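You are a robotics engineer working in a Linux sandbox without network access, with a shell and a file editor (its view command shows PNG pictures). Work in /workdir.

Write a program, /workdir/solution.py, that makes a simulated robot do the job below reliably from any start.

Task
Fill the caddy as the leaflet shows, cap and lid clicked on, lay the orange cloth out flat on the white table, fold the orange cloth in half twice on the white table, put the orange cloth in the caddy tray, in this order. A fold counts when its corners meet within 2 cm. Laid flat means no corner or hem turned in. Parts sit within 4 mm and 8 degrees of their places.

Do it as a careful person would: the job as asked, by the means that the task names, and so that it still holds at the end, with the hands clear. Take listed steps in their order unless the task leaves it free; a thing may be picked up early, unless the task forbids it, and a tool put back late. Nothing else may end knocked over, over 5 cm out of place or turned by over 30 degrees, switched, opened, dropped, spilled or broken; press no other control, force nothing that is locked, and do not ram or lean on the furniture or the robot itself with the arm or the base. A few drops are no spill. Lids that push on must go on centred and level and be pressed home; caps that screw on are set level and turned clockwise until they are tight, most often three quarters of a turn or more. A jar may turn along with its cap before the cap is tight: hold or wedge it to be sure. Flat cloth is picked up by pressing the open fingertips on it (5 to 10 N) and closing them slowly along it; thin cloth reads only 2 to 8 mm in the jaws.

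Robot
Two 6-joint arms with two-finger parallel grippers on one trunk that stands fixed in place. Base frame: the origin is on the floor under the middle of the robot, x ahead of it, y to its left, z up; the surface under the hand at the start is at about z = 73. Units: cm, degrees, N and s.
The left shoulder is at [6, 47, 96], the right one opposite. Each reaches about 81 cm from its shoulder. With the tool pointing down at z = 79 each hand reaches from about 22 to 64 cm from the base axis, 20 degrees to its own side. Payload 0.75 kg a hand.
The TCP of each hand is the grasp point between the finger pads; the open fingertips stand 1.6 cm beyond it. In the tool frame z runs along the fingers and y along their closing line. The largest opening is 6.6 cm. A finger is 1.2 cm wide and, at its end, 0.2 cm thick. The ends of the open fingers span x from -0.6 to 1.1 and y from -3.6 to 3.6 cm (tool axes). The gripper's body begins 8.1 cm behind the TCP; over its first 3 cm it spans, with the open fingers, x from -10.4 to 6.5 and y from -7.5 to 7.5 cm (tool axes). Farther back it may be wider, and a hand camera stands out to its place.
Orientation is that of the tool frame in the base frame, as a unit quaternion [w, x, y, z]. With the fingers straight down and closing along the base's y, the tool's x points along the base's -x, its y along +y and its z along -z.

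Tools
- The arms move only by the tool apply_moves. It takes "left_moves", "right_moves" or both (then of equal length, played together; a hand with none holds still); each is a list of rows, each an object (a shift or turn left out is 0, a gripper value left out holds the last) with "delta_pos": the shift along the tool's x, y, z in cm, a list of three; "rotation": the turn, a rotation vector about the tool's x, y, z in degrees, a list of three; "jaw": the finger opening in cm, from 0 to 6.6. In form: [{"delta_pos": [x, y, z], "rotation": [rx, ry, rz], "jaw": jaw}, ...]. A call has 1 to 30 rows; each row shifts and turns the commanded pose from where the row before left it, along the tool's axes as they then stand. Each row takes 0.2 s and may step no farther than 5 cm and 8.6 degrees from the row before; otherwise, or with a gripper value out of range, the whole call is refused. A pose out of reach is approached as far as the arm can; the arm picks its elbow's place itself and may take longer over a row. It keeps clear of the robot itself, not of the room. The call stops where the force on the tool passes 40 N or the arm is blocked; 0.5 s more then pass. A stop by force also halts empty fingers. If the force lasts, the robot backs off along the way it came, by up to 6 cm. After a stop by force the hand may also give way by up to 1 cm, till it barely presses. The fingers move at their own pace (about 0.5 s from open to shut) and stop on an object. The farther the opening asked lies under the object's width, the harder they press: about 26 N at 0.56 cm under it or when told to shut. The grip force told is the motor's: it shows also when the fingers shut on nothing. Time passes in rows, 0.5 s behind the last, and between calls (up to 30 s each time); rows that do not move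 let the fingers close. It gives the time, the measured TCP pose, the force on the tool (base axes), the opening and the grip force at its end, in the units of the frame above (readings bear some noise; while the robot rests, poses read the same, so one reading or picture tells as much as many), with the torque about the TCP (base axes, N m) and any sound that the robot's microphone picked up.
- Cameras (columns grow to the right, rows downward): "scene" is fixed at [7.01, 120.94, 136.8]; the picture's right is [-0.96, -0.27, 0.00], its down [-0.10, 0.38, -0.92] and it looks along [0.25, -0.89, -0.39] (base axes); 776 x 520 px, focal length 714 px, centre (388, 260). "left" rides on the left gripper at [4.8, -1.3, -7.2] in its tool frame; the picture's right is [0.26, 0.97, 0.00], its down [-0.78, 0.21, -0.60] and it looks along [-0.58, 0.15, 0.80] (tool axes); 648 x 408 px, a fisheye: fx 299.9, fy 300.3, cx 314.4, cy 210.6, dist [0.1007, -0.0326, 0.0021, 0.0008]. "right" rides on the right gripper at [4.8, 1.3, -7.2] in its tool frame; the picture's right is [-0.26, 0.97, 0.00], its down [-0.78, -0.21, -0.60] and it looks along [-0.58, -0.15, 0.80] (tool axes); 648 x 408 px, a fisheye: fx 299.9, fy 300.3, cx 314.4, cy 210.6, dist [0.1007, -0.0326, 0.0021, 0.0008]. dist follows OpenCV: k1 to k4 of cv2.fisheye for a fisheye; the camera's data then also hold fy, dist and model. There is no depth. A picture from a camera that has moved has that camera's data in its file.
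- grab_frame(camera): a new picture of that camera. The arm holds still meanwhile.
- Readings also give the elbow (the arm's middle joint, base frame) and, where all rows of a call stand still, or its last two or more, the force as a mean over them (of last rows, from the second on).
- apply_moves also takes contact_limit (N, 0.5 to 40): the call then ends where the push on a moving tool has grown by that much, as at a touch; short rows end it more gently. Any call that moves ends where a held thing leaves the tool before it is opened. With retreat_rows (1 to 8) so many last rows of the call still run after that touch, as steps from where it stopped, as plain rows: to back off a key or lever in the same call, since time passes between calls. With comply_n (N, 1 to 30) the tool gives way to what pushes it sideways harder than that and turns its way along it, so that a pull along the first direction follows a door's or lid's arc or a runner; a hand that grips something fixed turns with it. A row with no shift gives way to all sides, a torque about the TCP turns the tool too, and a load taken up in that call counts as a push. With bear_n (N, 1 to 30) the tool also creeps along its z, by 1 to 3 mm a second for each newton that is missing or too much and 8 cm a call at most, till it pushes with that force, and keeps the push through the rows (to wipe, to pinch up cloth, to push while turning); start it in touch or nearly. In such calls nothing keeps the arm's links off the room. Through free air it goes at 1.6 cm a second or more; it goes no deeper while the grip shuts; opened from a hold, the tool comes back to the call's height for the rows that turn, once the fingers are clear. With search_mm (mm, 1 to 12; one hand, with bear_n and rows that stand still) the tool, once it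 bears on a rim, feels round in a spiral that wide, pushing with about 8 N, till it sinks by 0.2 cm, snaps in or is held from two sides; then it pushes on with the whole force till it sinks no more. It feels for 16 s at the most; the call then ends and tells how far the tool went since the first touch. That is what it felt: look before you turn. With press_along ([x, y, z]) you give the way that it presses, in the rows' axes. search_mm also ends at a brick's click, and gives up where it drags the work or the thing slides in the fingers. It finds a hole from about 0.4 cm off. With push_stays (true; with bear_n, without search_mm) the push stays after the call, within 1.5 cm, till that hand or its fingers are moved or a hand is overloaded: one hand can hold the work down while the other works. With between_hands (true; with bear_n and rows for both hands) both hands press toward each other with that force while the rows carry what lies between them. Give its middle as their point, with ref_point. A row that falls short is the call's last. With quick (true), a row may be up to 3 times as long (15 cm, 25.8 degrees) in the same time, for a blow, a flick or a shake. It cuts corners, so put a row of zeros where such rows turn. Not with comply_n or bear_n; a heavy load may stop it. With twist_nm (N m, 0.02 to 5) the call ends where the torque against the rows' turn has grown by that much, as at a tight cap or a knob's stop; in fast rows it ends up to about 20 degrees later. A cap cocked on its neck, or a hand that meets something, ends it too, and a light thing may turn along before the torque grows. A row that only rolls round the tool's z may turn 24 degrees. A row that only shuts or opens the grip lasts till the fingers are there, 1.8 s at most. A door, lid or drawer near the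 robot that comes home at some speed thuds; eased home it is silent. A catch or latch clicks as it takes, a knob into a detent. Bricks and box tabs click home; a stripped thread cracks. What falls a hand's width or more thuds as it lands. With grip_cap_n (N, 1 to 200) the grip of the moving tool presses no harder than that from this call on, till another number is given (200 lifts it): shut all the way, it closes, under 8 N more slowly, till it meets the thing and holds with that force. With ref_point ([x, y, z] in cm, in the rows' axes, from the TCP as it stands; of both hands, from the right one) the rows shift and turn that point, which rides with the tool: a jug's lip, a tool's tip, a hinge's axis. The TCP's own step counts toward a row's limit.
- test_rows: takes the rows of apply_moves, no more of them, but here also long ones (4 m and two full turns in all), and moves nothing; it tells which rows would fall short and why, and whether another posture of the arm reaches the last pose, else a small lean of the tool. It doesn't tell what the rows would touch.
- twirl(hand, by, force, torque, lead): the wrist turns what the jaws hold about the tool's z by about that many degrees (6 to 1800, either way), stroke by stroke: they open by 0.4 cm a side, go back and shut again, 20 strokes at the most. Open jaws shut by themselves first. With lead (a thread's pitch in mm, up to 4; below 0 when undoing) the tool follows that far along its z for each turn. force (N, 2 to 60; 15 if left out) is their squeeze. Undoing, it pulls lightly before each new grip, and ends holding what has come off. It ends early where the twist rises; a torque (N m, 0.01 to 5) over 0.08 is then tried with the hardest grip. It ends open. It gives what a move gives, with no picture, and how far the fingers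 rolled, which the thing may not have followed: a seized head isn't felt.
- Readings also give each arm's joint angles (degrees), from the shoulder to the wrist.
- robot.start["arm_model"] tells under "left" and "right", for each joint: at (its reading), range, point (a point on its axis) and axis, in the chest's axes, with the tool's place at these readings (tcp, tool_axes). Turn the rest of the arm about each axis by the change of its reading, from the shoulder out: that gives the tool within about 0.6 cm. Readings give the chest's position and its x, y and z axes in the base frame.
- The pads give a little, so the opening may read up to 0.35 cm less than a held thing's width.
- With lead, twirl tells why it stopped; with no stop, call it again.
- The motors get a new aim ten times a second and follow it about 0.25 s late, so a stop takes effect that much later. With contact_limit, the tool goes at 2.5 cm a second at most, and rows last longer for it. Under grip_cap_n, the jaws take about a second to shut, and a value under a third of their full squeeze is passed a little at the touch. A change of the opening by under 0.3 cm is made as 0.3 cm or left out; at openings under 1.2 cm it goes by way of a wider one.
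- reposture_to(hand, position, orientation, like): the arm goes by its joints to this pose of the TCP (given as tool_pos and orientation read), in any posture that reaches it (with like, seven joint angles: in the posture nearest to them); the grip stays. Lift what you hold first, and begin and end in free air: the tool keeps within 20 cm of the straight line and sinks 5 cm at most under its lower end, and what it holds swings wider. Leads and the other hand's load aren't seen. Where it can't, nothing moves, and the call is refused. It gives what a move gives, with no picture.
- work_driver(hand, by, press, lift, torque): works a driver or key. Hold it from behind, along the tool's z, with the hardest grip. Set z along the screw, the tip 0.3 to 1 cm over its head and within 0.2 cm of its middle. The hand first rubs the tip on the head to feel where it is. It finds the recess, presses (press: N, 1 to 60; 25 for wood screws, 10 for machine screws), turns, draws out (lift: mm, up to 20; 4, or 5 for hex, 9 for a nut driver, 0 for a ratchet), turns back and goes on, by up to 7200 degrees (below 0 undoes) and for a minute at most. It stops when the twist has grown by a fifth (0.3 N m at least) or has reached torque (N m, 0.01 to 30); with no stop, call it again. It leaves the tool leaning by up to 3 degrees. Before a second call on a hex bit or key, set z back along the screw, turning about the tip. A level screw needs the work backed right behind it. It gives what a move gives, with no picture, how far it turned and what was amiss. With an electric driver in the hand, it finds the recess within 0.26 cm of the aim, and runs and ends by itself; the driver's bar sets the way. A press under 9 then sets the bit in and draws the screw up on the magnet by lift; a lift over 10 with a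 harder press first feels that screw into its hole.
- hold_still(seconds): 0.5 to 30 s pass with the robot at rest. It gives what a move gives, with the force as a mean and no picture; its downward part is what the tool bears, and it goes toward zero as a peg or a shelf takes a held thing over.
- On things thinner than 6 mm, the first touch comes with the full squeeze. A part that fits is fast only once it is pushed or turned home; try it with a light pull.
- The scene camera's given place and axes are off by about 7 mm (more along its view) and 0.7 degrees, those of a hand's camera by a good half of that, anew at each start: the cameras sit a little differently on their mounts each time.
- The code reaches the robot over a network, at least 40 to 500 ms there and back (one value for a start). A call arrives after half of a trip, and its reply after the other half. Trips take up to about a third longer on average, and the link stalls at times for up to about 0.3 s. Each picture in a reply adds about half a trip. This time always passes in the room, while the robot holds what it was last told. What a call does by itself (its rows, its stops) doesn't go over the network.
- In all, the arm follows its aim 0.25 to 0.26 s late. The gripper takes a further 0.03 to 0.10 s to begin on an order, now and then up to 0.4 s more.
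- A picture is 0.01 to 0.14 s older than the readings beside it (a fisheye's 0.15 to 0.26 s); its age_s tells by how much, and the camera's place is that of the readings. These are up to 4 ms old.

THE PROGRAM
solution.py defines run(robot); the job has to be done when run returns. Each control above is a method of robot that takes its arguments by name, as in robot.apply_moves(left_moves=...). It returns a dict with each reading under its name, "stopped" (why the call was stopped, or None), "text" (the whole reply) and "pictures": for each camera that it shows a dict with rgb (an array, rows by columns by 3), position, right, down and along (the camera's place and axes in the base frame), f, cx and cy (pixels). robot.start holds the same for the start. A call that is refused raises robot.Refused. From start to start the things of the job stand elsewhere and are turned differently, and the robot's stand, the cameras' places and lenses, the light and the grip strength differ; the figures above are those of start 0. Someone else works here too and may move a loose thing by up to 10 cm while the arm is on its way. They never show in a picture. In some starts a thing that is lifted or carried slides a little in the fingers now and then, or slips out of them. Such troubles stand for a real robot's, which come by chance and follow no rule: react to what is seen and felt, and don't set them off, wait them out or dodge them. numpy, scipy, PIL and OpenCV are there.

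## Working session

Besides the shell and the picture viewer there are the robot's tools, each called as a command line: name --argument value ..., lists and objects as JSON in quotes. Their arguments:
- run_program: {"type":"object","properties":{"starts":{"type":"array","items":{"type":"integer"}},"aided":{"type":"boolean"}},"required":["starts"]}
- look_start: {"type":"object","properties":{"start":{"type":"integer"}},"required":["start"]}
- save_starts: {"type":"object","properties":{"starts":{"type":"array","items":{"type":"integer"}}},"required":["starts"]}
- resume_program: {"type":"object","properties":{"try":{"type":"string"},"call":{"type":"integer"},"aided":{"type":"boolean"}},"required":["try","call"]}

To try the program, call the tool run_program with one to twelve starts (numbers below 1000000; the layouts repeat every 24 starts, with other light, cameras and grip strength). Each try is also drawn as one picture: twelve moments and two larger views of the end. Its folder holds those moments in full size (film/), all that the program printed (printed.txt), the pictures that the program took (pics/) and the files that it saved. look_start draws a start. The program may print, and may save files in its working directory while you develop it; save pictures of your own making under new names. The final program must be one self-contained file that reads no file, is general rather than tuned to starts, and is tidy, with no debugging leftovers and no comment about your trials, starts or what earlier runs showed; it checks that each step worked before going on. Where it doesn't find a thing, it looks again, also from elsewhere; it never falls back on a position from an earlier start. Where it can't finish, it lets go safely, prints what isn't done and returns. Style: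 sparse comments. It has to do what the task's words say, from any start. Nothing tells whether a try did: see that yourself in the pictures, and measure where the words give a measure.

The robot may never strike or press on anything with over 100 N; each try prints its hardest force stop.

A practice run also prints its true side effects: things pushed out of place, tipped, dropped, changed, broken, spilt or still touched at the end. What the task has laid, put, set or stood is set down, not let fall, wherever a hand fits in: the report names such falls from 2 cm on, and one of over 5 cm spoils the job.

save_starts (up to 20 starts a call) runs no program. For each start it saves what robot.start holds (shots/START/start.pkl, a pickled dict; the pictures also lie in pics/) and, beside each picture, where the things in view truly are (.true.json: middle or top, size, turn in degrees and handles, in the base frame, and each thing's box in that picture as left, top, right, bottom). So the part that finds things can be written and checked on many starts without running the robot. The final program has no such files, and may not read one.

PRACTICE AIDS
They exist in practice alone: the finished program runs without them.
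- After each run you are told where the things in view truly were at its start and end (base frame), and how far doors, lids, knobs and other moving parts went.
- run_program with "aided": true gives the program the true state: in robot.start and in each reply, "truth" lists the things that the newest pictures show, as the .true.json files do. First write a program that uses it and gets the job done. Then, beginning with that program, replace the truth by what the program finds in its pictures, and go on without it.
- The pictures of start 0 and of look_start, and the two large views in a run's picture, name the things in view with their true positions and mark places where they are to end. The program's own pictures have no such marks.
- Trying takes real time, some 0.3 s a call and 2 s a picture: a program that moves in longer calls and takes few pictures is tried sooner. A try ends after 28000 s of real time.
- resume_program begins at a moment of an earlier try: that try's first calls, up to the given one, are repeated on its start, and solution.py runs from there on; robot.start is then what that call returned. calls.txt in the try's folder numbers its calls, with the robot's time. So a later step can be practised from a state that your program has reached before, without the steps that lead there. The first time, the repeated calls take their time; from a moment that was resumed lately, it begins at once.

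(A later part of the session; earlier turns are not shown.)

```bash
cd /workdir && for s in 0 2 3 4; do echo "=== $s"; cut -c1-230 runs/038_start$s/notes.txt | grep -v "^[0-9]* *land \|trail" | head -70; done
```

```text
=== 0
caddy [ 46.21 -24.87] 0.92 0.91 [ 0.   0.3 -0.   1.5 -0.4 -2.8  0.5  0.3  0.5  2.7 -2.6 -4.2] 0.34
VARIANT (0, 1.04)
ROOM 24.95 -15.19 45.0
30 SURVEY 1 area 0.3 open 0.30 [ 44.5   8.4  74.   47.2   2.6  73.1  54.4 -11.3  73.1  58.9   3.6  75. ] [ 6.5 11.9 15.2 15.7 15.7 22.1] 
38   Pinch l 0 corner [45.6  9.2] off [ 0.4 -0.8  0.3] yaw 77 skew 0 pitch -12 op 4.0 GAP 0.32
38   Pinch r 0 corner [ 55.4 -11.4] off [1.  0.1 0.9] yaw 2 skew 60 pitch 20 op 4.0 GAP 0.16
47    taut 30.7 L [ 31.4  27.4 102.3] 0.28 R [ 31.2  -4.  102.4] 0.20 | 
49    hang L [21.  25.8 85.9] 0.28 R [21.1 -4.1 85.9] 0.16 | [19.5 26.8 83.3] [21.1 12.9 71.2] [18.5 -3.3 84.6] [23.  13.8 72.5]
50    laid L [47.9 25.3 73.6] 0.28 R [48.  -3.7 74. ] 0.16 | 
55 SURVEY 2 area 0.44 open 0.45 [43.6 26.1 73.6 33.4 12.7 74.  45.6 -8.4 73.4 35.9 12.7 73.1] [ 2.7 15.5 16.8 23.2 24.4 34.6] 
63   Pinch l 0 corner [33.3 13.3] off [ 0.5 -0.9  0.1] yaw 33 skew 0 pitch 0 op 4.0 GAP 0.16
63   Pinch r 0 corner [47.1 -8. ] off [0.6 0.2 0.7] yaw 48 skew 15 pitch 4 op 4.0 GAP 0.2
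65    taut 18.22 L [ 31.6  12.3 101.9] 0.16 R [ 32.   -6.5 101.7] 0.20 | 
67    hang L [21.2 11.1 85.9] 0.16 R [21.1 -7.  85.8] 0.20 | [20.8 16.5 64.5] [20.8 12.9 85. ] [17.9 -8.4 84.7] [21.7 -6.1 63.6]
68    laid L [51.2 11.  73.4] 0.16 R [51.5 -6.7 73.9] 0.16 | 
72 SURVEY 3 area 0.83 open 0.80 [ 32.7  19.   73.1  50.6  11.8  73.3  48.7 -10.3  73.6  29.9  -7.8  73.1] [19.  19.3 22.2 26.9 28.5 33.4] sides [27.  23.2 26.2 21.3] diag [33.3 36. ] stray 0.6
82   Hem l 0 corner [33.2 18.9] off [ 0.6 -0.9  0.1] yaw -96 skew 0 pitch 0 op 3.5 depth 2.51 inset 1.97 level -0.01 margin 0.75 GAP 0.96
82   Hem r 0 corner [30.6 -7.9] off [1.  1.3 0.7] yaw 84 skew 0 pitch 16 op 3.45 depth 2.79 inset 2.07 level 0.54 margin 0.5 GAP 0.2
86    taut 23.95 L [ 31.1  18.8 103.4] 0.88 R [ 31.1  -5.8 103.1] 0.20 | 
88    hang L [20.7 16.7 86.7] 0.88 R [21.3 -6.6 86.3] 0.20 | [20.2 19.  88.5] [22.4 16.4 62.5] [21.8 -8.1 61.7] [20.5 -8.1 86.3]
89    laid L [50.8 16.4 74.1] 0.88 R [51.2 -6.9 74. ] 0.20 | 
93 SURVEY 4 area 1.01 open 0.96 [53.1 18.2 73.8 26.1 17.  74.4 25.7 -9.1 73.5 51.2 -8.7 74. ] [25.5 26.1 27.  27.  35.9 38.7] sides [26.3 26.  27.1 27.3] diag [38.5 37. ] stray 0.5
FLAT 547
103 STOP right hand out of reach, approached as far as the arm can: row 4 (row 4: joint 2 at its end (1 is at the shoulder); shor
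104 STOP right hand out of reach, approached as far as the arm can: row 1 (row 1: joint 2 at its end (1 is at the shoulder); shor
105 STOP right hand out of reach, approached as far as the arm can: row 1 (row 1: joint 2 at its end (1 is at the shoulder); shor
105   Hem l 0 corner [53.5 18.2] off [ 0.3 -0.8  0.1] yaw -89 skew 0 pitch 0 op 3.45 depth 2.6 inset 1.76 level -0.06 margin 0.85 GAP 0.8
105   Hem r 0 corner [52.7 -8.7] off [0.6 0.6 0.8] yaw 91 skew 0 pitch 16 op 3.55 depth 2.24 inset 2.16 level 0.69 margin 1.05 GAP 0.8
114    down [array([31.3, 15. , 74.1]), array([29.8, -6.3, 74.9])] L [31.2 15.  74.1] 0.80 R [29.6 -6.6 74.3] 0.68 | [54.8 12.4 74.3] [28.8 16.8 74.4] [23.  -8.9 73.5] [38.  -5.5 73.1]
118    landed | [54.8 12.4 74.3] [28.8 16.8 74.4] [22.9 -8.9 73.5] [38.  -5.5 73.1]
119    landed | [54.8 12.4 74.3] [28.8 16.8 74.4] [22.9 -8.9 73.5] [38.  -5.5 73.1]
125 SURVEY 5 area 0.9 open 0.87 [54.8 12.4 74.3 28.8 16.8 74.4 22.9 -8.9 73.5 38.  -5.5 73.1] [15.5 24.2 24.6 26.4 26.4 38.4] sides [18.3 29.  27.2 26.5] diag [32.3 38.7] stray 2.0
FOLD1 [15.5 24.2]
125    box 27.98 x 27.11 fill 0.868 | 
131 SURVEY 6 area 0.9 open 0.87 [54.8 12.4 74.3 28.8 16.8 74.4 22.9 -8.9 73.5 38.  -5.5 73.1] [15.5 24.2 24.6 26.4 26.4 38.4] sides [26.6 18.3 28.9 27.2] diag [38.7 32.3] stray 2.0
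139   Pinch l 0 corner [55.6 12.7] off [-0.3 -0.1  0.1] yaw -100 skew 0 pitch 0 op 4.0 GAP 0.0
139   Pinch r 0 corner [29.3 17.3] off [1.  0.3 0.9] yaw -100 skew 0 pitch -28 op 4.0 GAP 0.2
146   Pinch l 1 corner [55.5 12.6] off [-0.8 -0.3  0.1] yaw -100 skew 0 pitch 0 op 4.5 GAP 0.36
149    taut 18.78 L [ 31.1  13.3 103. ] 0.32 R [ 31.5  -6.1 102.8] 0.36 | 
151    hang L [20.9 11.8 87.3] 0.24 R [21.  -6.9 86.8] 0.16 | [18.4 12.4 84.8] [18.7 -9.  85. ] [ 18.7 -11.3  66.2] [23.5 13.1 63.6]
152    laid L [49.9 11.7 74.2] 0.24 R [50.2 -6.5 74.1] 0.16 | 
156 SURVEY 7 area 0.82 open 0.79 [ 48.   13.2  73.3  47.5 -10.7  74.   31.6 -14.6  73.1  29.6  12.6  73.1] [16.4 18.4 23.9 27.3 29.4 32.3] sides [27.1 19.6 26.8 22.8] diag [35.5 33. ] stray 0.7
166   Hem l 0 corner [30.  12.5] off [-0.  -0.8  0.1] yaw -84 skew 0 pitch 4 op 3.6 depth 2.16 inset 1.43 level 0.01 margin 1.15 GAP 0.24
166   Hem r 0 corner [ 32.8 -14.8] off [0.4 0.1 0.7] yaw -84 skew 0 pitch 20 op 3.55 depth 2.26 inset 1.33 level 0.61 margin 0.9 GAP 0.2
169    taut 25.6 L [ 31.5  19.9 102.5] 0.16 R [ 32.   -6.3 102. ] 0.20 | 
171    hang L [21.  18.8 86.7] 0.16 R [21.1 -7.1 86.5] 0.20 | [21.4 19.9 62. ] [22.3 -6.1 62. ] [20.3 -8.1 86. ] [20.7 19.4 86.7]
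172    laid L [50.2 18.8 73.5] 0.16 R [50.3 -6.7 73.8] 0.20 | 
176 SURVEY 8 area 1.01 open 0.96 [26.3 20.7 73.8 25.1 -6.1 73.9 50.2 -8.  74.3 51.9 17.9 74.1] [25.2 25.8 26.  26.8 36.  37.4] sides [26.8 26.  27.6 26.8] diag [37.9 37.9] stray 0.8
FLAT 947
186 STOP right hand out of reach, approached as far as the arm can: row 4 (row 4: joint 2 at its end (1 is at the shoulder); shor
187 STOP right hand out of reach, approached as far as the arm can: row 1 (row 1: joint 2 at its end (1 is at the shoulder); shor
188 STOP right hand out of reach, approached as far as the arm can: row 1 (row 1: joint 2 at its end (1 is at the shoulder); shor
188   Hem l 0 corner [53.1 19.3] off [ 0.1 -0.   0.1] yaw -93 skew 0 pitch 0 op 3.6 depth 2.69 inset 1.45 level -0.01 margin 0.6 GAP 0.88
188   Hem r 0 corner [51.7 -7.8] off [-0.1  0.2  0.8] yaw 87 skew 0 pitch 12 op 3.5 depth 2.48 inset 1.72 level 0.62 margin 0.85 GAP 0.76
189 STOP stopped in row 4 (left hand): the held thing left the tool; the commanded pose is now the 
197    down [array([30.6, 19. , 74.2]), array([28.9, -4.4, 74.8])] L [30.6 18.7 74.1] 0.72 R [28.9 -4.2 74.9] 0.72 | [28.1 20.7 73.7] [26.2 -6.3 73.9] [50.6 -9.  73.1] [54.  16.3 74.1]
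201    landed | [28.1 20.7 73.7] [26.2 -6.3 73.9] [50.6 -9.  73.1] [54.  16.3 74.1]
202    landed | [28.1 20.7 73.7] [26.2 -6.3 73.9] [50.6 -9.  73.1] [54.  16.3 74.1]
207 SURVEY 9 area 0.99 open 0.94 [28.1 20.7 73.7 26.2 -6.3 73.9 50.6 -9.  73.1 54.  16.3 74.1] [24.6 25.5 26.3 27.1 35.8 37.3] sides [26.9 24.6 26.5 27.2] diag [37.3 37.1] stray 0.4
FOLD1 [24.6 25.5]
207    box 27.38 x 27.33 fill 0.960 | 
209 SURVEY 10 area 0.98 open 0.94 [28.1 20.7 73.7 26.2 -6.3 73.9 50.6 -9.  73.1 54.  16.3 74.1] [24.6 25.5 26.3 27.1 35.8 37.3] sides [26.9 24.6 26.6 27.2] diag [37.3 37.1] stray 0.6
219 STOP stopped in row 9 (left hand): the held thing left the tool; the commanded pose is now the 
220 STOP left hand out of reach, approached as far as the arm can: row 1 (row 1: joint 2 at its end (1 is at the shoulder); short
221 STOP left hand out of reach, approached as far as the arm can: row 1 (row 1: joint 2 at its end (1 is at the shoulder); short
221   Hem l 0 corner [55.4 16.9] off [ 0.1 -0.9  0.1] yaw -99 skew 0 pitch 0 op 3.9 depth 2.83 inset 1.41 level -0.04 margin 0.85 GAP 0.16
221   Hem r 0 corner [51.4 -8.6] off [1.  1.5 0.9] yaw 81 skew 0 pitch 16 op 3.55 depth 2.38 inset 2.26 level 0.68 margin 0.9 GAP 0.2
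224    taut 22.28 L [ 31.9  16.4 102.5] 0.16 R [ 31.2  -6.5 102.5] 0.20 | 
226    hang L [21.3 15.4 86.4] 0.16 R [21.3 -6.8 86. ] 0.20 | [20.6 17.1 61.2] [21.6 -9.5 62.4] [22.  -7.8 85.9] [21.1 16.  87.1]
227    laid L [51.  15.4 73.7] 0.16 R [51.  -6.6 73.8] 0.20 | 
=== 2
caddy [ 50.49 -30.16] 0.42 0.95 [-0.1 -0.4  0.3 -2.7 -0.8  4.3 -0.4 -0.4  0.2 -2.5  2.4  6.3] 0.4
13 STOP right hand out of reach, approached as far as the arm can: row 7 (row 7: the arm would meet the other arm; short by 3.9 
17 STOP right hand out of reach, approached as far as the arm can: row 4 (row 4: the arm would meet the other arm; short by 2.4 
VARIANT (1, 1.04)
ROOM 29.95 -20.62 38.88
26 SURVEY 1 area 0.26 open 0.24 [ 48.7   0.8  73.7  50.6  -4.4  73.1  65.1 -11.   73.1  60.6   4.2  73.1] [ 5.6 12.4 13.2 15.9 15.9 20.2] 
34 STOP right hand out of reach, approached as far as the arm can: row 6 (row 6: joint 2 at its end (1 is at the shoulder); shor
35   Pinch l 0 corner [50.9  3.8] off [ 1.  -1.3  0.7] yaw 102 skew 30 pitch -28 op 4.0 GAP 0.81
35   Pinch r 0 corner [ 64.7 -11.6] off [1.  0.9 1.8] yaw 13 skew 15 pitch 32 op 4.0 GAP 0.0
42   Pinch r 1 corner [ 63.8 -10. ] off [0.3 0.1 0.7] yaw 13 skew 15 pitch 32 op 4.5 GAP 0.29
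51    taut 27.89 L [ 36.2  19.  102.3] 0.25 R [ 35.9  -9.5 102.2] 0.29 | 
53    hang L [25.6 18.2 86.4] 0.25 R [25.4 -9.9 86. ] 0.29 | [23.9 18.1 86. ] [24.8  2.  69.9] [ 27.5 -12.2  83.4] [27.   3.  74.7]
54    laid L [55.3 17.5 73.9] 0.25 R [55.  -9.1 73.8] 0.29 | 
58 SURVEY 2 area 0.52 open 0.51 [ 52.5  20.   73.1  38.2   0.9  73.3  57.4 -14.2  73.3  45.7   2.7  73.3] [ 7.7 18.6 20.6 23.9 24.4 34.5] 
66 STOP stopped in row 8 (left hand): the held thing left the tool; the commanded pose is now the 
67   Pinch l 0 corner [52.8 19.5] off [-0.1 -0.9  0.5] yaw -40 skew 0 pitch 0 op 4.0 GAP 0.25
67   Pinch r 0 corner [37.7  0.9] off [0.5 0.7 0.3] yaw -10 skew 30 pitch 8 op 4.0 GAP 0.13
70    taut 18.52 L [ 36.1  10.7 101.5] 0.27 R [ 36.   -8.4 101.6] 0.13 | 
72    hang L [26.2 10.2 85.5] 0.25 R [26.1 -8.  85.8] 0.13 | [24.7 10.2 84.6] [25.  -9.3 86.5] [26.1 -5.2 60.2] [28.7 10.6 70.2]
73    laid L [56.3 10.2 73.7] 0.25 R [56.1 -7.6 73.6] 0.13 | 
77 SURVEY 3 area 0.83 open 0.80 [54.9 13.2 73.6 56.3 -8.9 74.3 34.8 -6.6 73.6 39.7 19.6 73.4] [16.5 21.6 22.2 26.7 28.2 33. ] sides [26.5 23.9 25.7 21.1] diag [33.6 35.2] stray 0.9
87   Hem l 0 corner [39.4 19.6] off [ 2.2 -1.   0.3] yaw -99 skew 0 pitch 0 op 3.45 depth 2.67 inset 1.65 level 0.28 margin 0.6 GAP 0.54
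87   Hem r 0 corner [34.6 -6.7] off [1.6 1.1 0.4] yaw 81 skew 0 pitch 16 op 3.6 depth 2.59 inset 2.24 level 0.22 margin 0.85 GAP 0.22
91    taut 24.35 L [ 35.9  13.7 103. ] 0.16 R [ 35.8 -11.2 102.7] 0.22 | 
93    hang L [26.  13.2 86.3] 0.16 R [ 26.1 -11.   86. ] 0.22 | [28.4 12.7 60.9] [ 28.9 -12.   61.8] [ 26.4 -12.1  86.8] [26.1 14.  87.8]
94    laid L [56.2 13.1 73.9] 0.16 R [ 56.2 -10.6  73.6] 0.22 | 
99 SURVEY 4 area 1.0 open 0.97 [ 31.6  14.4  73.2  31.9 -12.2  73.5  58.1 -11.8  74.3  59.   14.8  73.2] [26.2 26.6 26.6 27.4 37.3 38.3] sides [26.4 25.5 27.3 26.7] diag [37.8 37. ] stray 0.9
109   Hem l 0 corner [32.2 14.3] off [ 2.2 -0.4  0.3] yaw -89 skew 0 pitch 0 op 3.7 depth 2.58 inset 1.47 level 0.25 margin 0.8 GAP 0.61
109   Hem r 0 corner [ 32.  -12.1] off [1.7 1.2 0.4] yaw 91 skew 0 pitch 16 op 3.5 depth 2.35 inset 2.21 level 0.23 margin 0.9 GAP 0.16
114    taut 26.91 L [ 36.2  18.1 102.7] 0.16 R [ 36.1  -9.4 103. ] 0.16 | 
116    hang L [26.  14.6 86.5] 0.16 R [ 26.1 -12.3  86.4] 0.16 | [26.1 14.  87.4] [ 26.5 -11.5  87.5] [ 26.5 -15.7  62.5] [27.  10.9 60.1]
117    laid L [56.1 14.7 74.1] 0.16 R [ 56.1 -12.   73.8] 0.16 | 
122 SURVEY 5 area 1.0 open 0.96 [ 57.5  14.   73.1  58.8 -12.3  73.1  33.5 -14.8  74.8  30.   11.7  73.1] [25.5 26.3 26.8 27.6 37.5 37.5] sides [27.1 25.4 25.4 26.7] diag [37.5 36.3] stray 2.3
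130   Pinch l 0 corner [57.5 13.3] off [ 0.2 -1.1  0.5] yaw -85 skew 0 pitch 8 op 4.0 GAP 0.18
130   Pinch r 0 corner [29.9 11.5] off [1.5 0.7 0.4] yaw -85 skew 0 pitch -16 op 4.0 GAP 0.2
132    taut 19.84 L [ 36.4  11.3 102. ] 0.18 R [ 36.3  -9.1 101.2] 0.20 | 
134    hang L [26.1 10.9 86.1] 0.18 R [26.2 -8.6 85.3] 0.20 | [24.2 11.8 86.1] [29.3 10.9 60.5] [ 28.8 -15.   63.2] [25.7 -9.  83.2]
135    laid L [56.3 10.9 74. ] 0.18 R [56.4 -7.8 73.6] 0.20 | 
143 SURVEY 6 area 0.9 open 0.87 [ 54.5  13.2  74.7  32.8  10.7  73.9  37.  -13.8  75.9  55.  -10.8  73.1] [18.5 21.9 24.1 24.9 30.9 32.2] sides [23.5 23.2 26.3 24.2] diag [34.3 34.4] stray 3.0
153   Hem l 0 corner [56.8 14.1] off [ 1.4 -2.   0.5] yaw -170 skew 0 pitch 0 op 3.45 depth 2.11 inset 1.96 level 0.3 margin 1.0 GAP 0.32
153   Hem r 0 corner [32.1 10.9] off [1.2 0.2 0.5] yaw 20 skew 10 pitch 24 op 3.45 depth 2.14 inset 2.64 level 0.35 margin 1.15 GAP 0.18
156    taut 21.89 L [ 35.8  12.4 102.5] 0.22 R [ 35.9 -10.1 101.8] 0.16 | 
158    hang L [26.  11.9 85.8] 0.22 R [26.2 -9.6 84.9] 0.16 | [26.1 11.2 86.7] [26.6 -9.5 85.9] [26.6 -9.7 59.7] [27.3  9.7 61.2]
159    laid L [56.2 11.5 73.9] 0.22 R [56.3 -8.8 73.4] 0.14 | 
164 SURVEY 7 area 0.87 open 0.84 [ 59.5  10.5  73.1  59.1  -9.   73.9  32.4 -11.2  73.7  32.4  10.1  73.2] [19.5 21.3 26.8 27.1 32.8 34.7] sides [24.3 27.2 23.3 27.4] diag [37.  35.4] stray 1.8
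173    repin [ 0.34 -0.84] 1.9 | 
177 STOP right hand out of reach, approached as far as the arm can: row 3 (row 3: joint 2 at its end (1 is at the shoulder); shor
178    repin [ 0.35 -0.88] 1.95 | 
182 STOP right hand out of reach, approached as far as the arm can: row 4 (row 4: joint 2 at its end (1 is at the shoulder); shor
184 STOP right hand out of reach, approached as far as the arm can: row 1 (row 1: joint 2 at its end (1 is at the shoulder); shor
185 STOP right hand out of reach, approached as far as the arm can: row 1 (row 1: joint 2 at its end (1 is at the shoulder); shor
186 STOP right hand out of reach, approached as far as the arm can: row 1 (row 1: joint 2 at its end (1 is at the shoulder); shor
186   Hem l 0 corner [61.  12.6] off [ 1.  -0.6  0.5] yaw -178 skew 0 pitch -12 op 3.55 depth 2.05 inset 2.9 level 0.41 margin 1.1 GAP 2.48
186   Hem r 0 corner [32.4 14.6] off [2.5 0.9 0.6] yaw 22 skew 20 pitch 32 op 3.75 depth 3.19 inset 3.94 level 0.55 margin 0.95 GAP 2.56
197   Hem l 1 corner [61.1 11.1] off [ 0.9 -2.3  0.6] yaw -178 skew 0 pitch -16 op 3.7 depth 2.06 inset 3.23 level 0.49 margin 0.75 GAP 0.22
197   Hem r 1 corner [32.8 12.7] off [ 0.4 -0.2  0.5] yaw 22 skew 20 pitch 32 op 3.65 depth 1.76 inset 1.41 level 0.47 margin 0.65 GAP 0.18
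200    taut 25.06 L [ 36.2  16.7 101.9] 0.20 R [ 36.4  -9.  101.6] 0.16 | 
202    hang L [25.6 13.7 86. ] 0.20 R [ 25.8 -11.5  85.5] 0.16 | [24.6 14.6 83.9] [26.3 13.2 64.3] [ 25.6 -13.5  65.2] [ 24.9 -10.4  81.6]
203    laid L [55.3 12.7 73.8] 0.20 R [ 55.7 -10.8  73.4] 0.18 | 
211 SURVEY 8 area 0.85 open 0.81 [ 53.5  15.   74.2  34.7  13.9  73.5  35.9 -13.3  73.4  51.7 -10.1  73.1] [16.1 18.8 25.2 27.2 29.4 33.3] sides [27.1 21.3 28.1 22.2] diag [36.5 33.8] stray 1.1
218    repin [ 0.97 -0.28] 1.95 | 
225    repin [1.05 0.05] 2.05 | 
231   Hem l 0 corner [34.3 13.2] off [ 1.7 -0.9  0.4] yaw -87 skew 0 pitch 0 op 3.5 depth 2.05 inset 1.71 level 0.24 margin 1.3 GAP 0.16
231   Hem r 0 corner [ 35.8 -13. ] off [1.9 0.5 0.3] yaw 93 skew 0 pitch 16 op 3.65 depth 2.23 inset 1.94 level 0.27 margin 1.15 GAP 0.4
235    taut 24.25 L [ 36.1  13.7 102.6] 0.16 R [ 36.2 -11.2 102.8] 0.18 | 
237    hang L [25.6 13.1 86.3] 0.16 R [ 25.8 -11.   86.7] 0.18 | [25.2 15.1 60.8] [25.6 14.8 87.5] [ 26.2 -12.8  87.6] [ 26.5 -11.9  60.5]
238    laid L [55.1 12.4 73.5] 0.16 R [ 55.2 -11.   73.4] 0.18 | 
246 SURVEY 9 area 1.03 open 0.98 [ 30.   15.9  73.2  56.8  14.7  73.6  56.8 -12.4  73.4  29.4 -11.8  73.1] [26.8 27.1 27.4 27.7 38.1 39. ] sides [27.3 27.4 27.  26.5] diag [37.8 38.7] stray 0.5
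< truncated lines 142-145 >
...[ 50.5  -30.41] 0.0 0.91 [-0.2  0.2  0.2 -3.3  2.3  3.5 -0.3 -0.2  0.4  1.2  0.8 -0.5] 0.3
11 STOP right hand out of reach, approached as far as the arm can: row 8 (row 8: the arm would meet the other arm; short by 4.6 
13 STOP right hand out of reach, approached as far as the arm can: row 1 (row 1: the arm would meet the other arm; short by 4.7 
17 STOP right hand out of reach, approached as far as the arm can: row 6 (row 6: the arm would meet the other arm; short by 0.7 
VARIANT (0, 1.15)
ROOM 29.7 -20.98 38.02
21 SURVEY 1 area 0.21 open 0.22 [ 46.6  -1.1  73.1  49.5  -5.8  73.1  62.3 -12.   73.1  53.9   0.9  73.1] [ 5.5  7.6  8.  14.2 15.4 19.1] 
30   Pinch l 0 corner [55.8  0.6] off [ 0.8 -1.4  0.4] yaw 128 skew 30 pitch -36 op 4.0 GAP 0.2
30   Pinch r 0 corner [ 62.6 -12.1] off [1.  0.6 0.9] yaw 29 skew 0 pitch 20 op 4.0 GAP 0.09
31    taut 8.15 L [ 37.    5.3 101.3] 0.19 R [ 36.6  -3.1 101.5] 0.05 | 
37 SURVEY 2 area 0.22 open 0.23 [37.8  7.4 73.6 40.5 -5.4 73.1 44.3 -3.6 73.1 50.4  9.8 73.1] [ 4.2 12.8 12.8 13.1 14.7 18.1] 
45   Pinch l 0 corner [53.8  8.7] off [ 0.8 -0.4  0.1] yaw -13 skew 0 pitch 12 op 4.0 GAP 0.27
45   Pinch r 0 corner [40.5 -6.4] off [0.6 0.5 0.8] yaw -90 skew 0 pitch -20 op 4.0 GAP 1.12
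51    taut 20.27 L [ 36.2  11.4 101.8] 0.27 R [ 35.9  -9.5 101.7] 1.14 | 
53    hang L [26.  10.6 86.2] 0.27 R [25.9 -8.9 86. ] 1.12 | [21.9  1.4 71.5] [ 26.4 -11.2  84.2] [ 30.  -11.2  86.7] [23.  11.2 84.8]
54    laid L [56.1 10.6 73.6] 0.27 R [56.  -8.7 73.9] 1.12 | 
58 SURVEY 3 area 0.39 open 0.40 [ 41.2   1.9  74.3  54.7 -12.3  73.1  60.8 -11.1  73.4  52.3  11.1  73.9] [ 6.2 14.4 19.6 23.5 23.5 23.8] 
66   Pinch l 0 corner [57.3 13.5] off [ 0.6 -0.8  0.2] yaw 3 skew 0 pitch 16 op 4.0 GAP 0.31
66   Pinch r 0 corner [ 61.2 -11.7] off [1.  0.8 1.1] yaw -2 skew 0 pitch 36 op 4.0 GAP 0.19
68    taut 16.93 L [ 36.1   9.4 102.2] 0.31 R [ 36.1  -8.1 102. ] 0.19 | 
70    hang L [25.8  9.  86. ] 0.31 R [26.1 -7.4 85.6] 0.19 | [16.6 10.8 70.1] [23.5 -7.7 63.7] [25.2 -7.8 83.5] [23.3 12.4 86.1]
71    laid L [55.8  8.8 73.3] 0.31 R [56.3 -6.6 73.8] 0.19 | 
75 SURVEY 4 area 0.59 open 0.57 [38.7  9.1 73.2 32.6 -3.1 73.1 55.5 -9.8 73.1 53.4 12.2 75.4] [13.6 15.2 22.2 23.9 25.3 25.9] 
83   Pinch l 0 corner [39.3 15.1] off [ 0.5 -0.4  0.2] yaw -22 skew 0 pitch 12 op 4.0 GAP 0.2
83   Pinch r 0 corner [32.5 -3.4] off [0.6 0.7 0.9] yaw -22 skew 0 pitch -32 op 4.0 GAP 0.2
88    taut 18.09 L [ 35.8  10.1 102.2] 0.22 R [ 36.   -8.6 101.7] 0.20 | 
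90    hang L [25.7  9.7 86.7] 0.20 R [25.7 -7.7 85.8] 0.20 | [24.6  8.1 86.3] [25.4 -8.4 82.8] [ 25.  -12.2  65.3] [28.3 11.8 63.7]
91    laid L [55.9  9.8 74. ] 0.20 R [56.1 -7.3 74.1] 0.20 | 
95 SURVEY 5 area 0.74 open 0.70 [ 58.3   5.5  75.3  54.2  -8.   73.2  38.  -14.2  73.3  35.8  11.1  73.8] [14.3 17.3 23.2 25.4 26.5 28.4] 
105   Hem l 0 corner [36.1 11.1] off [ 0.5 -0.7  0. ] yaw -86 skew 0 pitch 12 op 3.5 depth 1.91 inset 2.08 level -0.11 margin 1.35 GAP 0.17
105   Hem r 0 corner [ 37.8 -13.5] off [1.4 1.1 0.6] yaw 94 skew 0 pitch 12 op 3.7 depth 2.81 inset 1.55 level 0.44 margin 0.5 GAP 0.2
110    taut 24.28 L [ 35.5  13.3 102.8] 0.17 R [ 35.5 -11.6 102.7] 0.19 | 
112    hang L [25.8 12.7 86.2] 0.17 R [ 25.9 -10.8  85.9] 0.19 | [23.2 12.8 60.7] [ 27.7 -10.5  60.8] [ 25.5 -13.   85.5] [26.  14.4 87.8]
113    laid L [55.6 12.6 73.3] 0.17 R [ 55.8 -10.5  73.7] 0.19 | 
118 SURVEY 6 area 0.93 open 0.89 [ 31.5  14.4  73.1  31.6 -10.8  73.3  56.6 -12.5  74.4  57.9  13.7  73.1] [25.1 25.2 26.3 26.4 35.9 36.8] sides [25.  25.3 26.1 26. ] diag [35.8 36.6] stray 0.6
128 STOP right hand out of reach, approached as far as the arm can: row 11 (row 11: joint 2 at its end (1 is at the shoulder); sh
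129 STOP right hand out of reach, approached as far as the arm can: row 1 (row 1: joint 2 at its end (1 is at the shoulder); shor
130 STOP right hand out of reach, approached as far as the arm can: row 2 (row 2: joint 2 at its end (1 is at the shoulder); shor
130   Hem l 0 corner [57.4 13.9] off [ 0.9 -0.8 -0.1] yaw -180 skew 0 pitch 0 op 3.4 depth 2.47 inset 2.02 level -0.25 margin 0.7 GAP 0.19
130   Hem r 0 corner [31.9 14.8] off [1.3 1.3 1.2] yaw 40 skew 40 pitch 32 op 4.0 depth 1.76 inset 3.07 level 1.0 margin 1.35 GAP 0.0
138   Hem r 1 corner [32.2 15.1] off [ 0.5 -0.4  1. ] yaw 40 skew 40 pitch 28 op 2.75 depth 2.54 inset 1.3 level 0.93 margin 0.5 GAP 0.15
141    taut 25.01 L [ 36.   13.6 101.4] 0.19 R [ 36.  -12.  102.4] 0.15 | 
143    hang L [25.6 13.1 85.4] 0.19 R [ 25.5 -11.5  86.3] 0.15 | [24.  -9.6 88.5] [ 24.1 -14.5  64.8] [26.8 11.  61.2] [25.3 15.8 85.3]
144    laid L [55.  12.7 73. ] 0.19 R [ 55.1 -11.9  73.6] 0.15 | 
149 SURVEY 7 area 0.94 open 0.90 [ 60.5 -10.9  73.1  33.9 -12.7  73.5  32.6  13.9  73.1  56.8  15.1  74.4] [24.3 26.3 26.6 26.7 36.  37.3] sides [26.2 26.7 26.3 24.2] diag [36.2 37. ] stray 1.6
158    repin [-0.1  1.5] 2.6 | 
163    repin [-0.1   1.45] 2.45 | 
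169 STOP left hand out of reach, approached as far as the arm can: row 4 (row 4: joint 2 at its end (1 is at the shoulder); short
170 STOP left hand out of reach, approached as far as the arm can: row 1 (row 1: joint 2 at its end (1 is at the shoulder); short
171 STOP left hand out of reach, approached as far as the arm can: row 1 (row 1: joint 2 at its end (1 is at the shoulder); short
171   Hem l 0 corner [ 33.7 -13.4] off [ 0.1 -0.4  0.4] yaw -26 skew -30 pitch 32 op 3.75 depth 2.31 inset 1.65 level 0.26 margin 1.3 GAP 1.1
171   Hem r 0 corner [ 60.6 -11. ] off [-0.4  0.1  0.7] yaw 184 skew 0 pitch -16 op 3.55 depth 2.64 inset 2.23 level 0.6 margin 2.25 GAP 1.34
178    taut 36.62 L [ 36.4  26.2 101.7] 1.10 R [ 36.5 -10.5 101.3] 1.28 | 
180    hang L [25.3 26.6 85.6] 1.10 R [ 25.4 -10.5  85.2] 1.28 | [ 61.2 -10.2  73.1] [ 34.6 -13.9  73.5] [31.  12.4 73.1] [56.  14.4 74.4]
181    laid L [50.2 27.2 72.9] 1.05 R [50.6 -9.3 73.6] 1.29 | 
186 SURVEY 8 area 0.93 open 0.89 [ 64.2  -7.4  73.1  39.2 -15.3  73.5  30.9  10.4  73.1  55.4  15.7  74.4] [24.8 25.1 26.2 27.  35.  37.8] sides [27.  26.7 25.  25.5] diag [35.4 38.2] stray 1.4
193    repin [ 1.04 -0.95] 1.7 | 
200    repin [0.71 0.23] 1.75 | 
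206   Hem l 0 corner [31.5  9. ] off [ 0.8 -0.5 -0. ] yaw -72 skew 0 pitch 0 op 3.55 depth 2.03 inset 1.08 level -0.21 margin 1.15 GAP 0.17
206   Hem r 0 corner [ 40.  -14.5] off [0.7 1.2 0.6] yaw 108 skew 0 pitch 16 op 3.55 depth 1.91 inset 2.12 level 0.48 margin 0.9 GAP 0.2
209    taut 23.35 L [ 35.8  12.9 102.8] 0.15 R [ 35.8 -11.  102.7] 0.19 | 
211    hang L [25.2 12.2 86.7] 0.15 R [ 25.1 -10.7  86.5] 0.19 | [ 24.5 -11.6  60.2] [ 25.3 -12.1  87.5] [25.4 14.4 87.3] [26.5 14.8 62.7]
212    laid L [54.7 13.  73.1] 0.15 R [ 54.6 -10.2  73.7] 0.19 | 
220 SURVEY 9 area 0.96 open 0.92 [ 28.9 -10.2  73.6  56.  -12.1  73.1  57.1  13.1  74.8  32.1  16.3  73.1] [25.3 25.3 26.7 27.2 36.6 37.1] sides [26.6 27.2 27.4 25.9] diag [38.9 36.8] stray 2.1
223    no plan | 
229 SURVEY 10 area 0.97 open 0.92 [ 28.9 -10.2  73.6  56.  -12.1  73.1  57.1  13.1  74.8  32.1  16.3  73.1] [25.3 25.3 26.7 27.2 36.6 37.1] sides [26.6 27.4 27.5 25.8] diag [39.1 36.8] stray 2.2
237   Pinch l 0 corner [32.1 15.5] off [-0.7 -0.2 -0. ] yaw -9 skew 0 pitch 0 op 4.0 GAP 0.2
237   Pinch r 0 corner [ 29.2 -10.3] off [-0.4  0.6  0.5] yaw -9 skew 0 pitch 0 op 4.0 GAP 0.22
240    taut 19.5 L [ 35.8  10.9 101.9] 0.20 R [ 35.7  -9.2 101.7] 0.22 | 
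242    hang L [25.1 10.5 86.3] 0.20 R [25.1 -8.7 86.1] 0.22 | [24.  -9.2 84.5] [ 25.7 -11.5  62.5] [28.6 14.5 62.7] [24.5 11.  84.7]
=== 4
caddy [ 45.31 -20.13] -0.54 0.91 [ 0.1 -0.3  0.1  0.9 -3.1 -0.8 -0.4 -0.1  0.5 -2.8  0.5  6.7] 0.23
13 STOP right hand out of reach, approached as far as the arm can: row 4 (row 4: the arm would meet the other arm; short by 0.5 
15 STOP right hand out of reach, approached as far as the arm can: row 1 (row 1: the arm would meet the other arm; short by 0.5 
16 STOP left hand out of reach, approached as far as the arm can: row 1 (row 1: the arm would meet the other arm; short by 3.5 c
17 STOP stopped in row 1 (right hand): the arm was blocked (hand on the other arm); the commanded 
18 STOP left hand out of reach, approached as far as the arm can: row 1 (row 1: the arm would meet the other arm; short by 4.2 c
VARIANT (1, 1.15)
ROOM 24.7 -10.62 45.0
22 SURVEY 1 area 0.27 open 0.26 [38.5 13.6 73.6 43.1  8.2 73.1 56.1  2.9 73.1 51.9 17.5 74.5] [ 7.1 12.9 14.  14.  15.3 20.6] 
30   Pinch l 0 corner [53.2 17.2] off [ 0.2 -1.9  0.8] yaw 67 skew 15 pitch -8 op 4.0 GAP 0.62
30   Pinch r 0 corner [53.1  0.7] off [1.1 1.2 1.5] yaw 69 skew -60 pitch 36 op 4.0 GAP 0.18
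34    taut 10.55 L [ 30.9   9.3 102.8] 0.32 R [ 31.1  -1.9 102.3] 0.18 | 
36    hang L [20.6  7.5 86.6] 0.28 R [21.1 -2.  85.7] 0.18 | [22.7  5.4 69.1] [18.9  4.3 64.4] [23.2 -5.3 83.9] [23.1  9.8 86.7]
37    laid L [50.6  6.5 74.6] 0.28 R [51.1 -1.3 74.4] 0.18 | 
42 SURVEY 2 area 0.53 open 0.50 [32.7  8.3 73.1 28.6  1.6 73.1 51.  -7.  73.1 52.  12.6 73.1] [ 7.9 19.6 19.8 23.9 24.  25.9] 
50   Pinch l 0 corner [28.7  2.1] off [ 0.6 -1.2  0.6] yaw 70 skew 0 pitch 0 op 4.0 GAP 0.56
50   Pinch r 0 corner [50.8 -6.8] off [-0.1  1.2  1.1] yaw 85 skew 15 pitch 12 op 4.0 GAP 0.36
53    taut 19.29 L [ 31.1  17.9 101.8] 0.22 R [ 31.4  -2.  102.5] 0.40 | 
55    hang L [20.9 16.2 85.6] 0.16 R [21.1 -2.2 86. ] 0.22 | [23.1 16.  60.6] [20.4 13.7 82.6] [17.7 -3.5 86.5] [23.7 -1.7 72.2]
56    laid L [50.8 15.  74. ] 0.16 R [51.4 -1.5 74.2] 0.22 | 
64 SURVEY 3 area 0.72 open 0.67 [29.1 12.6 73.1 50.5 11.9 73.2 48.2 -3.7 73.3 38.5 -9.4 76.4] [11.7 15.8 21.4 24.2 24.7 25.1] 
73   Hem l 0 corner [29.5 13.3] off [ 1.3 -1.   0.5] yaw -69 skew 0 pitch 4 op 3.5 depth 1.88 inset 2.75 level 0.35 margin 1.4 GAP 0.12
73   Pinch r 0 corner [ 38.9 -12.1] off [0.9 0.3 0.9] yaw 66 skew 45 pitch 0 op 4.0 GAP 0.18
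74 STOP stopped in row 3 (left hand): the held thing left the tool; the commanded pose is now the 
74    taut 18.92 L [31.7 11.  78.9] 0.00 R [39.1 -7.4 78.3] 0.18 | 
83 SURVEY 4 area 0.32 open 0.30 [29.  -8.4 73.1 31.6 -2.8 73.3 34.6  5.  73.6 47.3 -5.8 73.4] [ 6.2  8.4 14.5 16.  16.7 18.5] 
91   Pinch l 0 corner [22.1  0.9] off [ 0.2 -0.4  0.6] yaw -32 skew 45 pitch -4 op 4.0 GAP 0.28
91   Pinch r 0 corner [47.8 -6. ] off [0.4 1.  1.2] yaw 117 skew -60 pitch 24 op 4.0 GAP 0.18
96    taut 23.96 L [ 31.   22.9 102. ] 0.28 R [ 30.8  -1.6 102.2] 0.18 | 
98    hang L [20.8 21.3 85.8] 0.28 R [20.8 -2.  85.7] 0.18 | [14.8 17.9 83.5] [20.1 15.1 77.3] [21.4  7.8 65. ] [19.7 -5.1 85. ]
99    laid L [50.8 20.7 73.8] 0.28 R [50.6 -0.8 74.2] 0.18 | 
107 SURVEY 5 area 0.59 open 0.56 [43.6 19.7 75.6 40.6 17.8 74.3 30.5  5.2 73.3 50.3 -5.1 73.5] [ 3.8 16.2 19.7 22.3 24.9 25.8] 
115 STOP stopped in row 8 (left hand): the held thing left the tool; the commanded pose is now the 
116   Pinch l 0 corner [40.1 23.7] off [ 0.3 -1.6  0.5] yaw -27 skew 0 pitch 0 op 4.0 GAP 0.2
116   Pinch r 0 corner [30.5  4.8] off [0.8 1.4 1.2] yaw 3 skew 30 pitch 16 op 4.0 GAP 0.18
119    taut 13.36 L [ 30.8  12.7 102.5] 0.20 R [ 30.2  -1.2 102.6] 0.18 | 
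121    hang L [20.7 11.2 86. ] 0.18 R [20.8 -2.2 85.9] 0.18 | [20.8 15.9 62.5] [18.5  7.  79. ] [19.3 -4.  87.4] [23.8 -5.8 63.8]
122    laid L [50.8 10.9 73.9] 0.18 R [50.8 -1.3 74.3] 0.18 | 
130 SURVEY 6 area 0.78 open 0.74 [30.2 19.3 73.3 46.1  8.3 74.  49.  -5.1 74.1 32.7 -7.3 73.1] [13.7 16.5 19.3 20.6 26.7 30.8] 
140   Hem l 0 corner [30.5 20.2] off [ 1.9 -0.2  0.4] yaw -85 skew 0 pitch 0 op 3.5 depth 2.37 inset 1.79 level 0.28 margin 0.95 GAP 0.16
140   Hem r 0 corner [32.4 -6.7] off [2.  1.5 0.9] yaw 95 skew 0 pitch 12 op 3.45 depth 2.44 inset 1.95 level 0.78 margin 0.8 GAP 0.18
143    taut 23.66 L [ 31.1  22.3 102.9] 0.16 R [ 30.7  -2.  102.9] 0.18 | 
145    hang L [20.8 21.5 86.3] 0.16 R [21.  -2.2 86.3] 0.18 | [21.  22.8 87.6] [21.8 20.4 60.2] [23.1 -5.6 62.2] [21.4 -3.5 86.7]
146    laid L [50.8 21.  74. ] 0.16 R [51.  -1.6 74.2] 0.18 | 
150 SURVEY 7 area 1.01 open 0.97 [52.  22.6 73.1 24.4 20.5 73.1 26.7 -6.5 73.5 53.1 -3.8 74.2] [26.4 26.5 27.1 27.7 37.6 38.6] sides [26.9 26.5 26.7 27.6] diag [38.4 37.7] stray 0.6
158   Pinch l 0 corner [24.7 21.2] off [ 0.3 -0.6  0.4] yaw 5 skew 0 pitch 0 op 4.0 GAP 0.2
158   Pinch r 0 corner [26.9 -6.5] off [0.  0.8 0.8] yaw 5 skew 0 pitch 0 op 4.0 GAP 0.22
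160    taut 20.42 L [ 31.   19.  102.7] 0.22 R [ 30.8  -2.1 102.7] 0.22 | 
162    hang L [20.9 18.1 86.1] 0.20 R [21.  -2.3 86.1] 0.22 | [22.7 21.5 63.2] [19.1 17.2 84.9] [19.7 -2.6 83.9] [23.  -4.2 62.7]
163    laid L [50.8 17.8 73.8] 0.20 R [51.  -1.6 74.2] 0.22 | 
171 SURVEY 8 area 0.86 open 0.81 [30.5 21.  73.1 49.2 19.  73.2 49.2 -5.7 73.7 30.3 -5.7 73.1] [18.8 18.9 24.7 26.7 31.1 32.6] sides [26.7 22.9 26.9 23.1] diag [34.9 35.7] stray 0.8
181   Hem l 0 corner [30.6 21.8] off [ 2.  -0.4  0.4] yaw -91 skew 0 pitch 0 op 3.5 depth 2.55 inset 1.79 level 0.28 margin 0.8 GAP 0.2
181   Hem r 0 corner [30.1 -5.5] off [1.6 1.3 1. ] yaw 89 skew 0 pitch 16 op 3.5 depth 2.21 inset 2.17 level 0.81 margin 1.0 GAP 0.18
184    taut 23.94 L [ 31.4  22.4 103.1] 0.20 R [ 31.1  -2.2 102.7] 0.18 | 
186    hang L [21.1 21.5 86.6] 0.20 R [21.1 -2.3 86.3] 0.18 | [20.9 22.  86.5] [23.5 20.4 62.6] [24.6 -4.1 63.2] [21.6 -3.4 87.1]
187    laid L [50.9 21.1 74. ] 0.20 R [51.  -1.6 74.2] 0.18 | 
195 SURVEY 9 area 0.99 open 0.94 [51.9 22.7 74.3 25.9 19.6 73.1 29.5 -7.3 73.1 55.1 -2.9 73.9] [25.8 26.  26.2 27.1 36.9 37.5] sides [26.5 25.8 26.  26.7] diag [37.9 36.4] stray 1.1
205   Hem l 0 corner [26.5 20.2] off [1.8 1.  0.4] yaw -43 skew 40 pitch 0 op 4.95 depth 2.41 inset 2.07 level 0.27 margin 0.6 GAP 0.18
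205   Hem r 0 corner [29.4 -7. ] off [1.8 1.6 0.8] yaw 97 skew 0 pitch 0 op 3.5 depth 2.58 inset 2.05 level 0.63 margin 0.7 GAP 0.18
208    taut 23.36 L [ 31.4  21.9 102.8] 0.18 R [ 31.1  -2.1 102.8] 0.16 | 
210    hang L [21.2 21.  86.4] 0.18 R [21.1 -2.2 86.3] 0.18 | [21.6 22.7 61.7] [20.4 22.7 88.3] [21.1 -3.8 85.4] [22.8 -3.4 61.6]
211    laid L [51.  20.7 74. ] 0.18 R [50.8 -1.5 74.2] 0.18 | 
216 SURVEY 10 area 1.02 open 0.96 [25.9 22.8 73.1 53.1 23.5 73.1 51.9 -3.6 74.4 26.9 -4.1 73.4] [25.  26.9 27.2 27.2 37.1 38.1] sides [27.2 25.5 27.6 26.9] diag [38.1 37.7] stray 1.1
226   Hem l 0 corner [25.8 23.9] off [ 2.  -1.   0.5] yaw -119 skew -30 pitch 16 op 3.65 depth 2.87 inset 1.82 level 0.37 margin 0.6 GAP 0.2
226   Hem r 0 corner [26.6 -3.8] off [1.8 1.9 1. ] yaw 101 skew 10 pitch 16 op 3.45 depth 2.37 inset 2.21 level 0.82 margin 0.95 GAP 0.2
230    taut 25.33 L [ 31.3  26.8 103.3] 0.20 R [ 30.7   0.8 102.7] 0.20 | 
232    hang L [21.1 22.6 86.7] 0.20 R [20.9 -2.1 86.2] 0.20 | [21.  22.1 87. ] [23.6 22.3 62.5] [22.1 -3.5 62.9] [21.4 -3.2 86.5]
233    laid L [51.1 22.6 74.6] 0.20 R [51.  -1.3 74.3] 0.18 | 
241 SURVEY 11 area 1.0 open 0.95 [52.  23.2 74.  26.4 23.6 73.1 27.  -3.7 73.4 51.5 -3.4 74.4] [24.5 25.6 26.6 27.3 36.7 36.9] sides [27.2 25.5 27.4 26. ] diag [37.7 37.4] stray 0.5
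FLAT 1516
```

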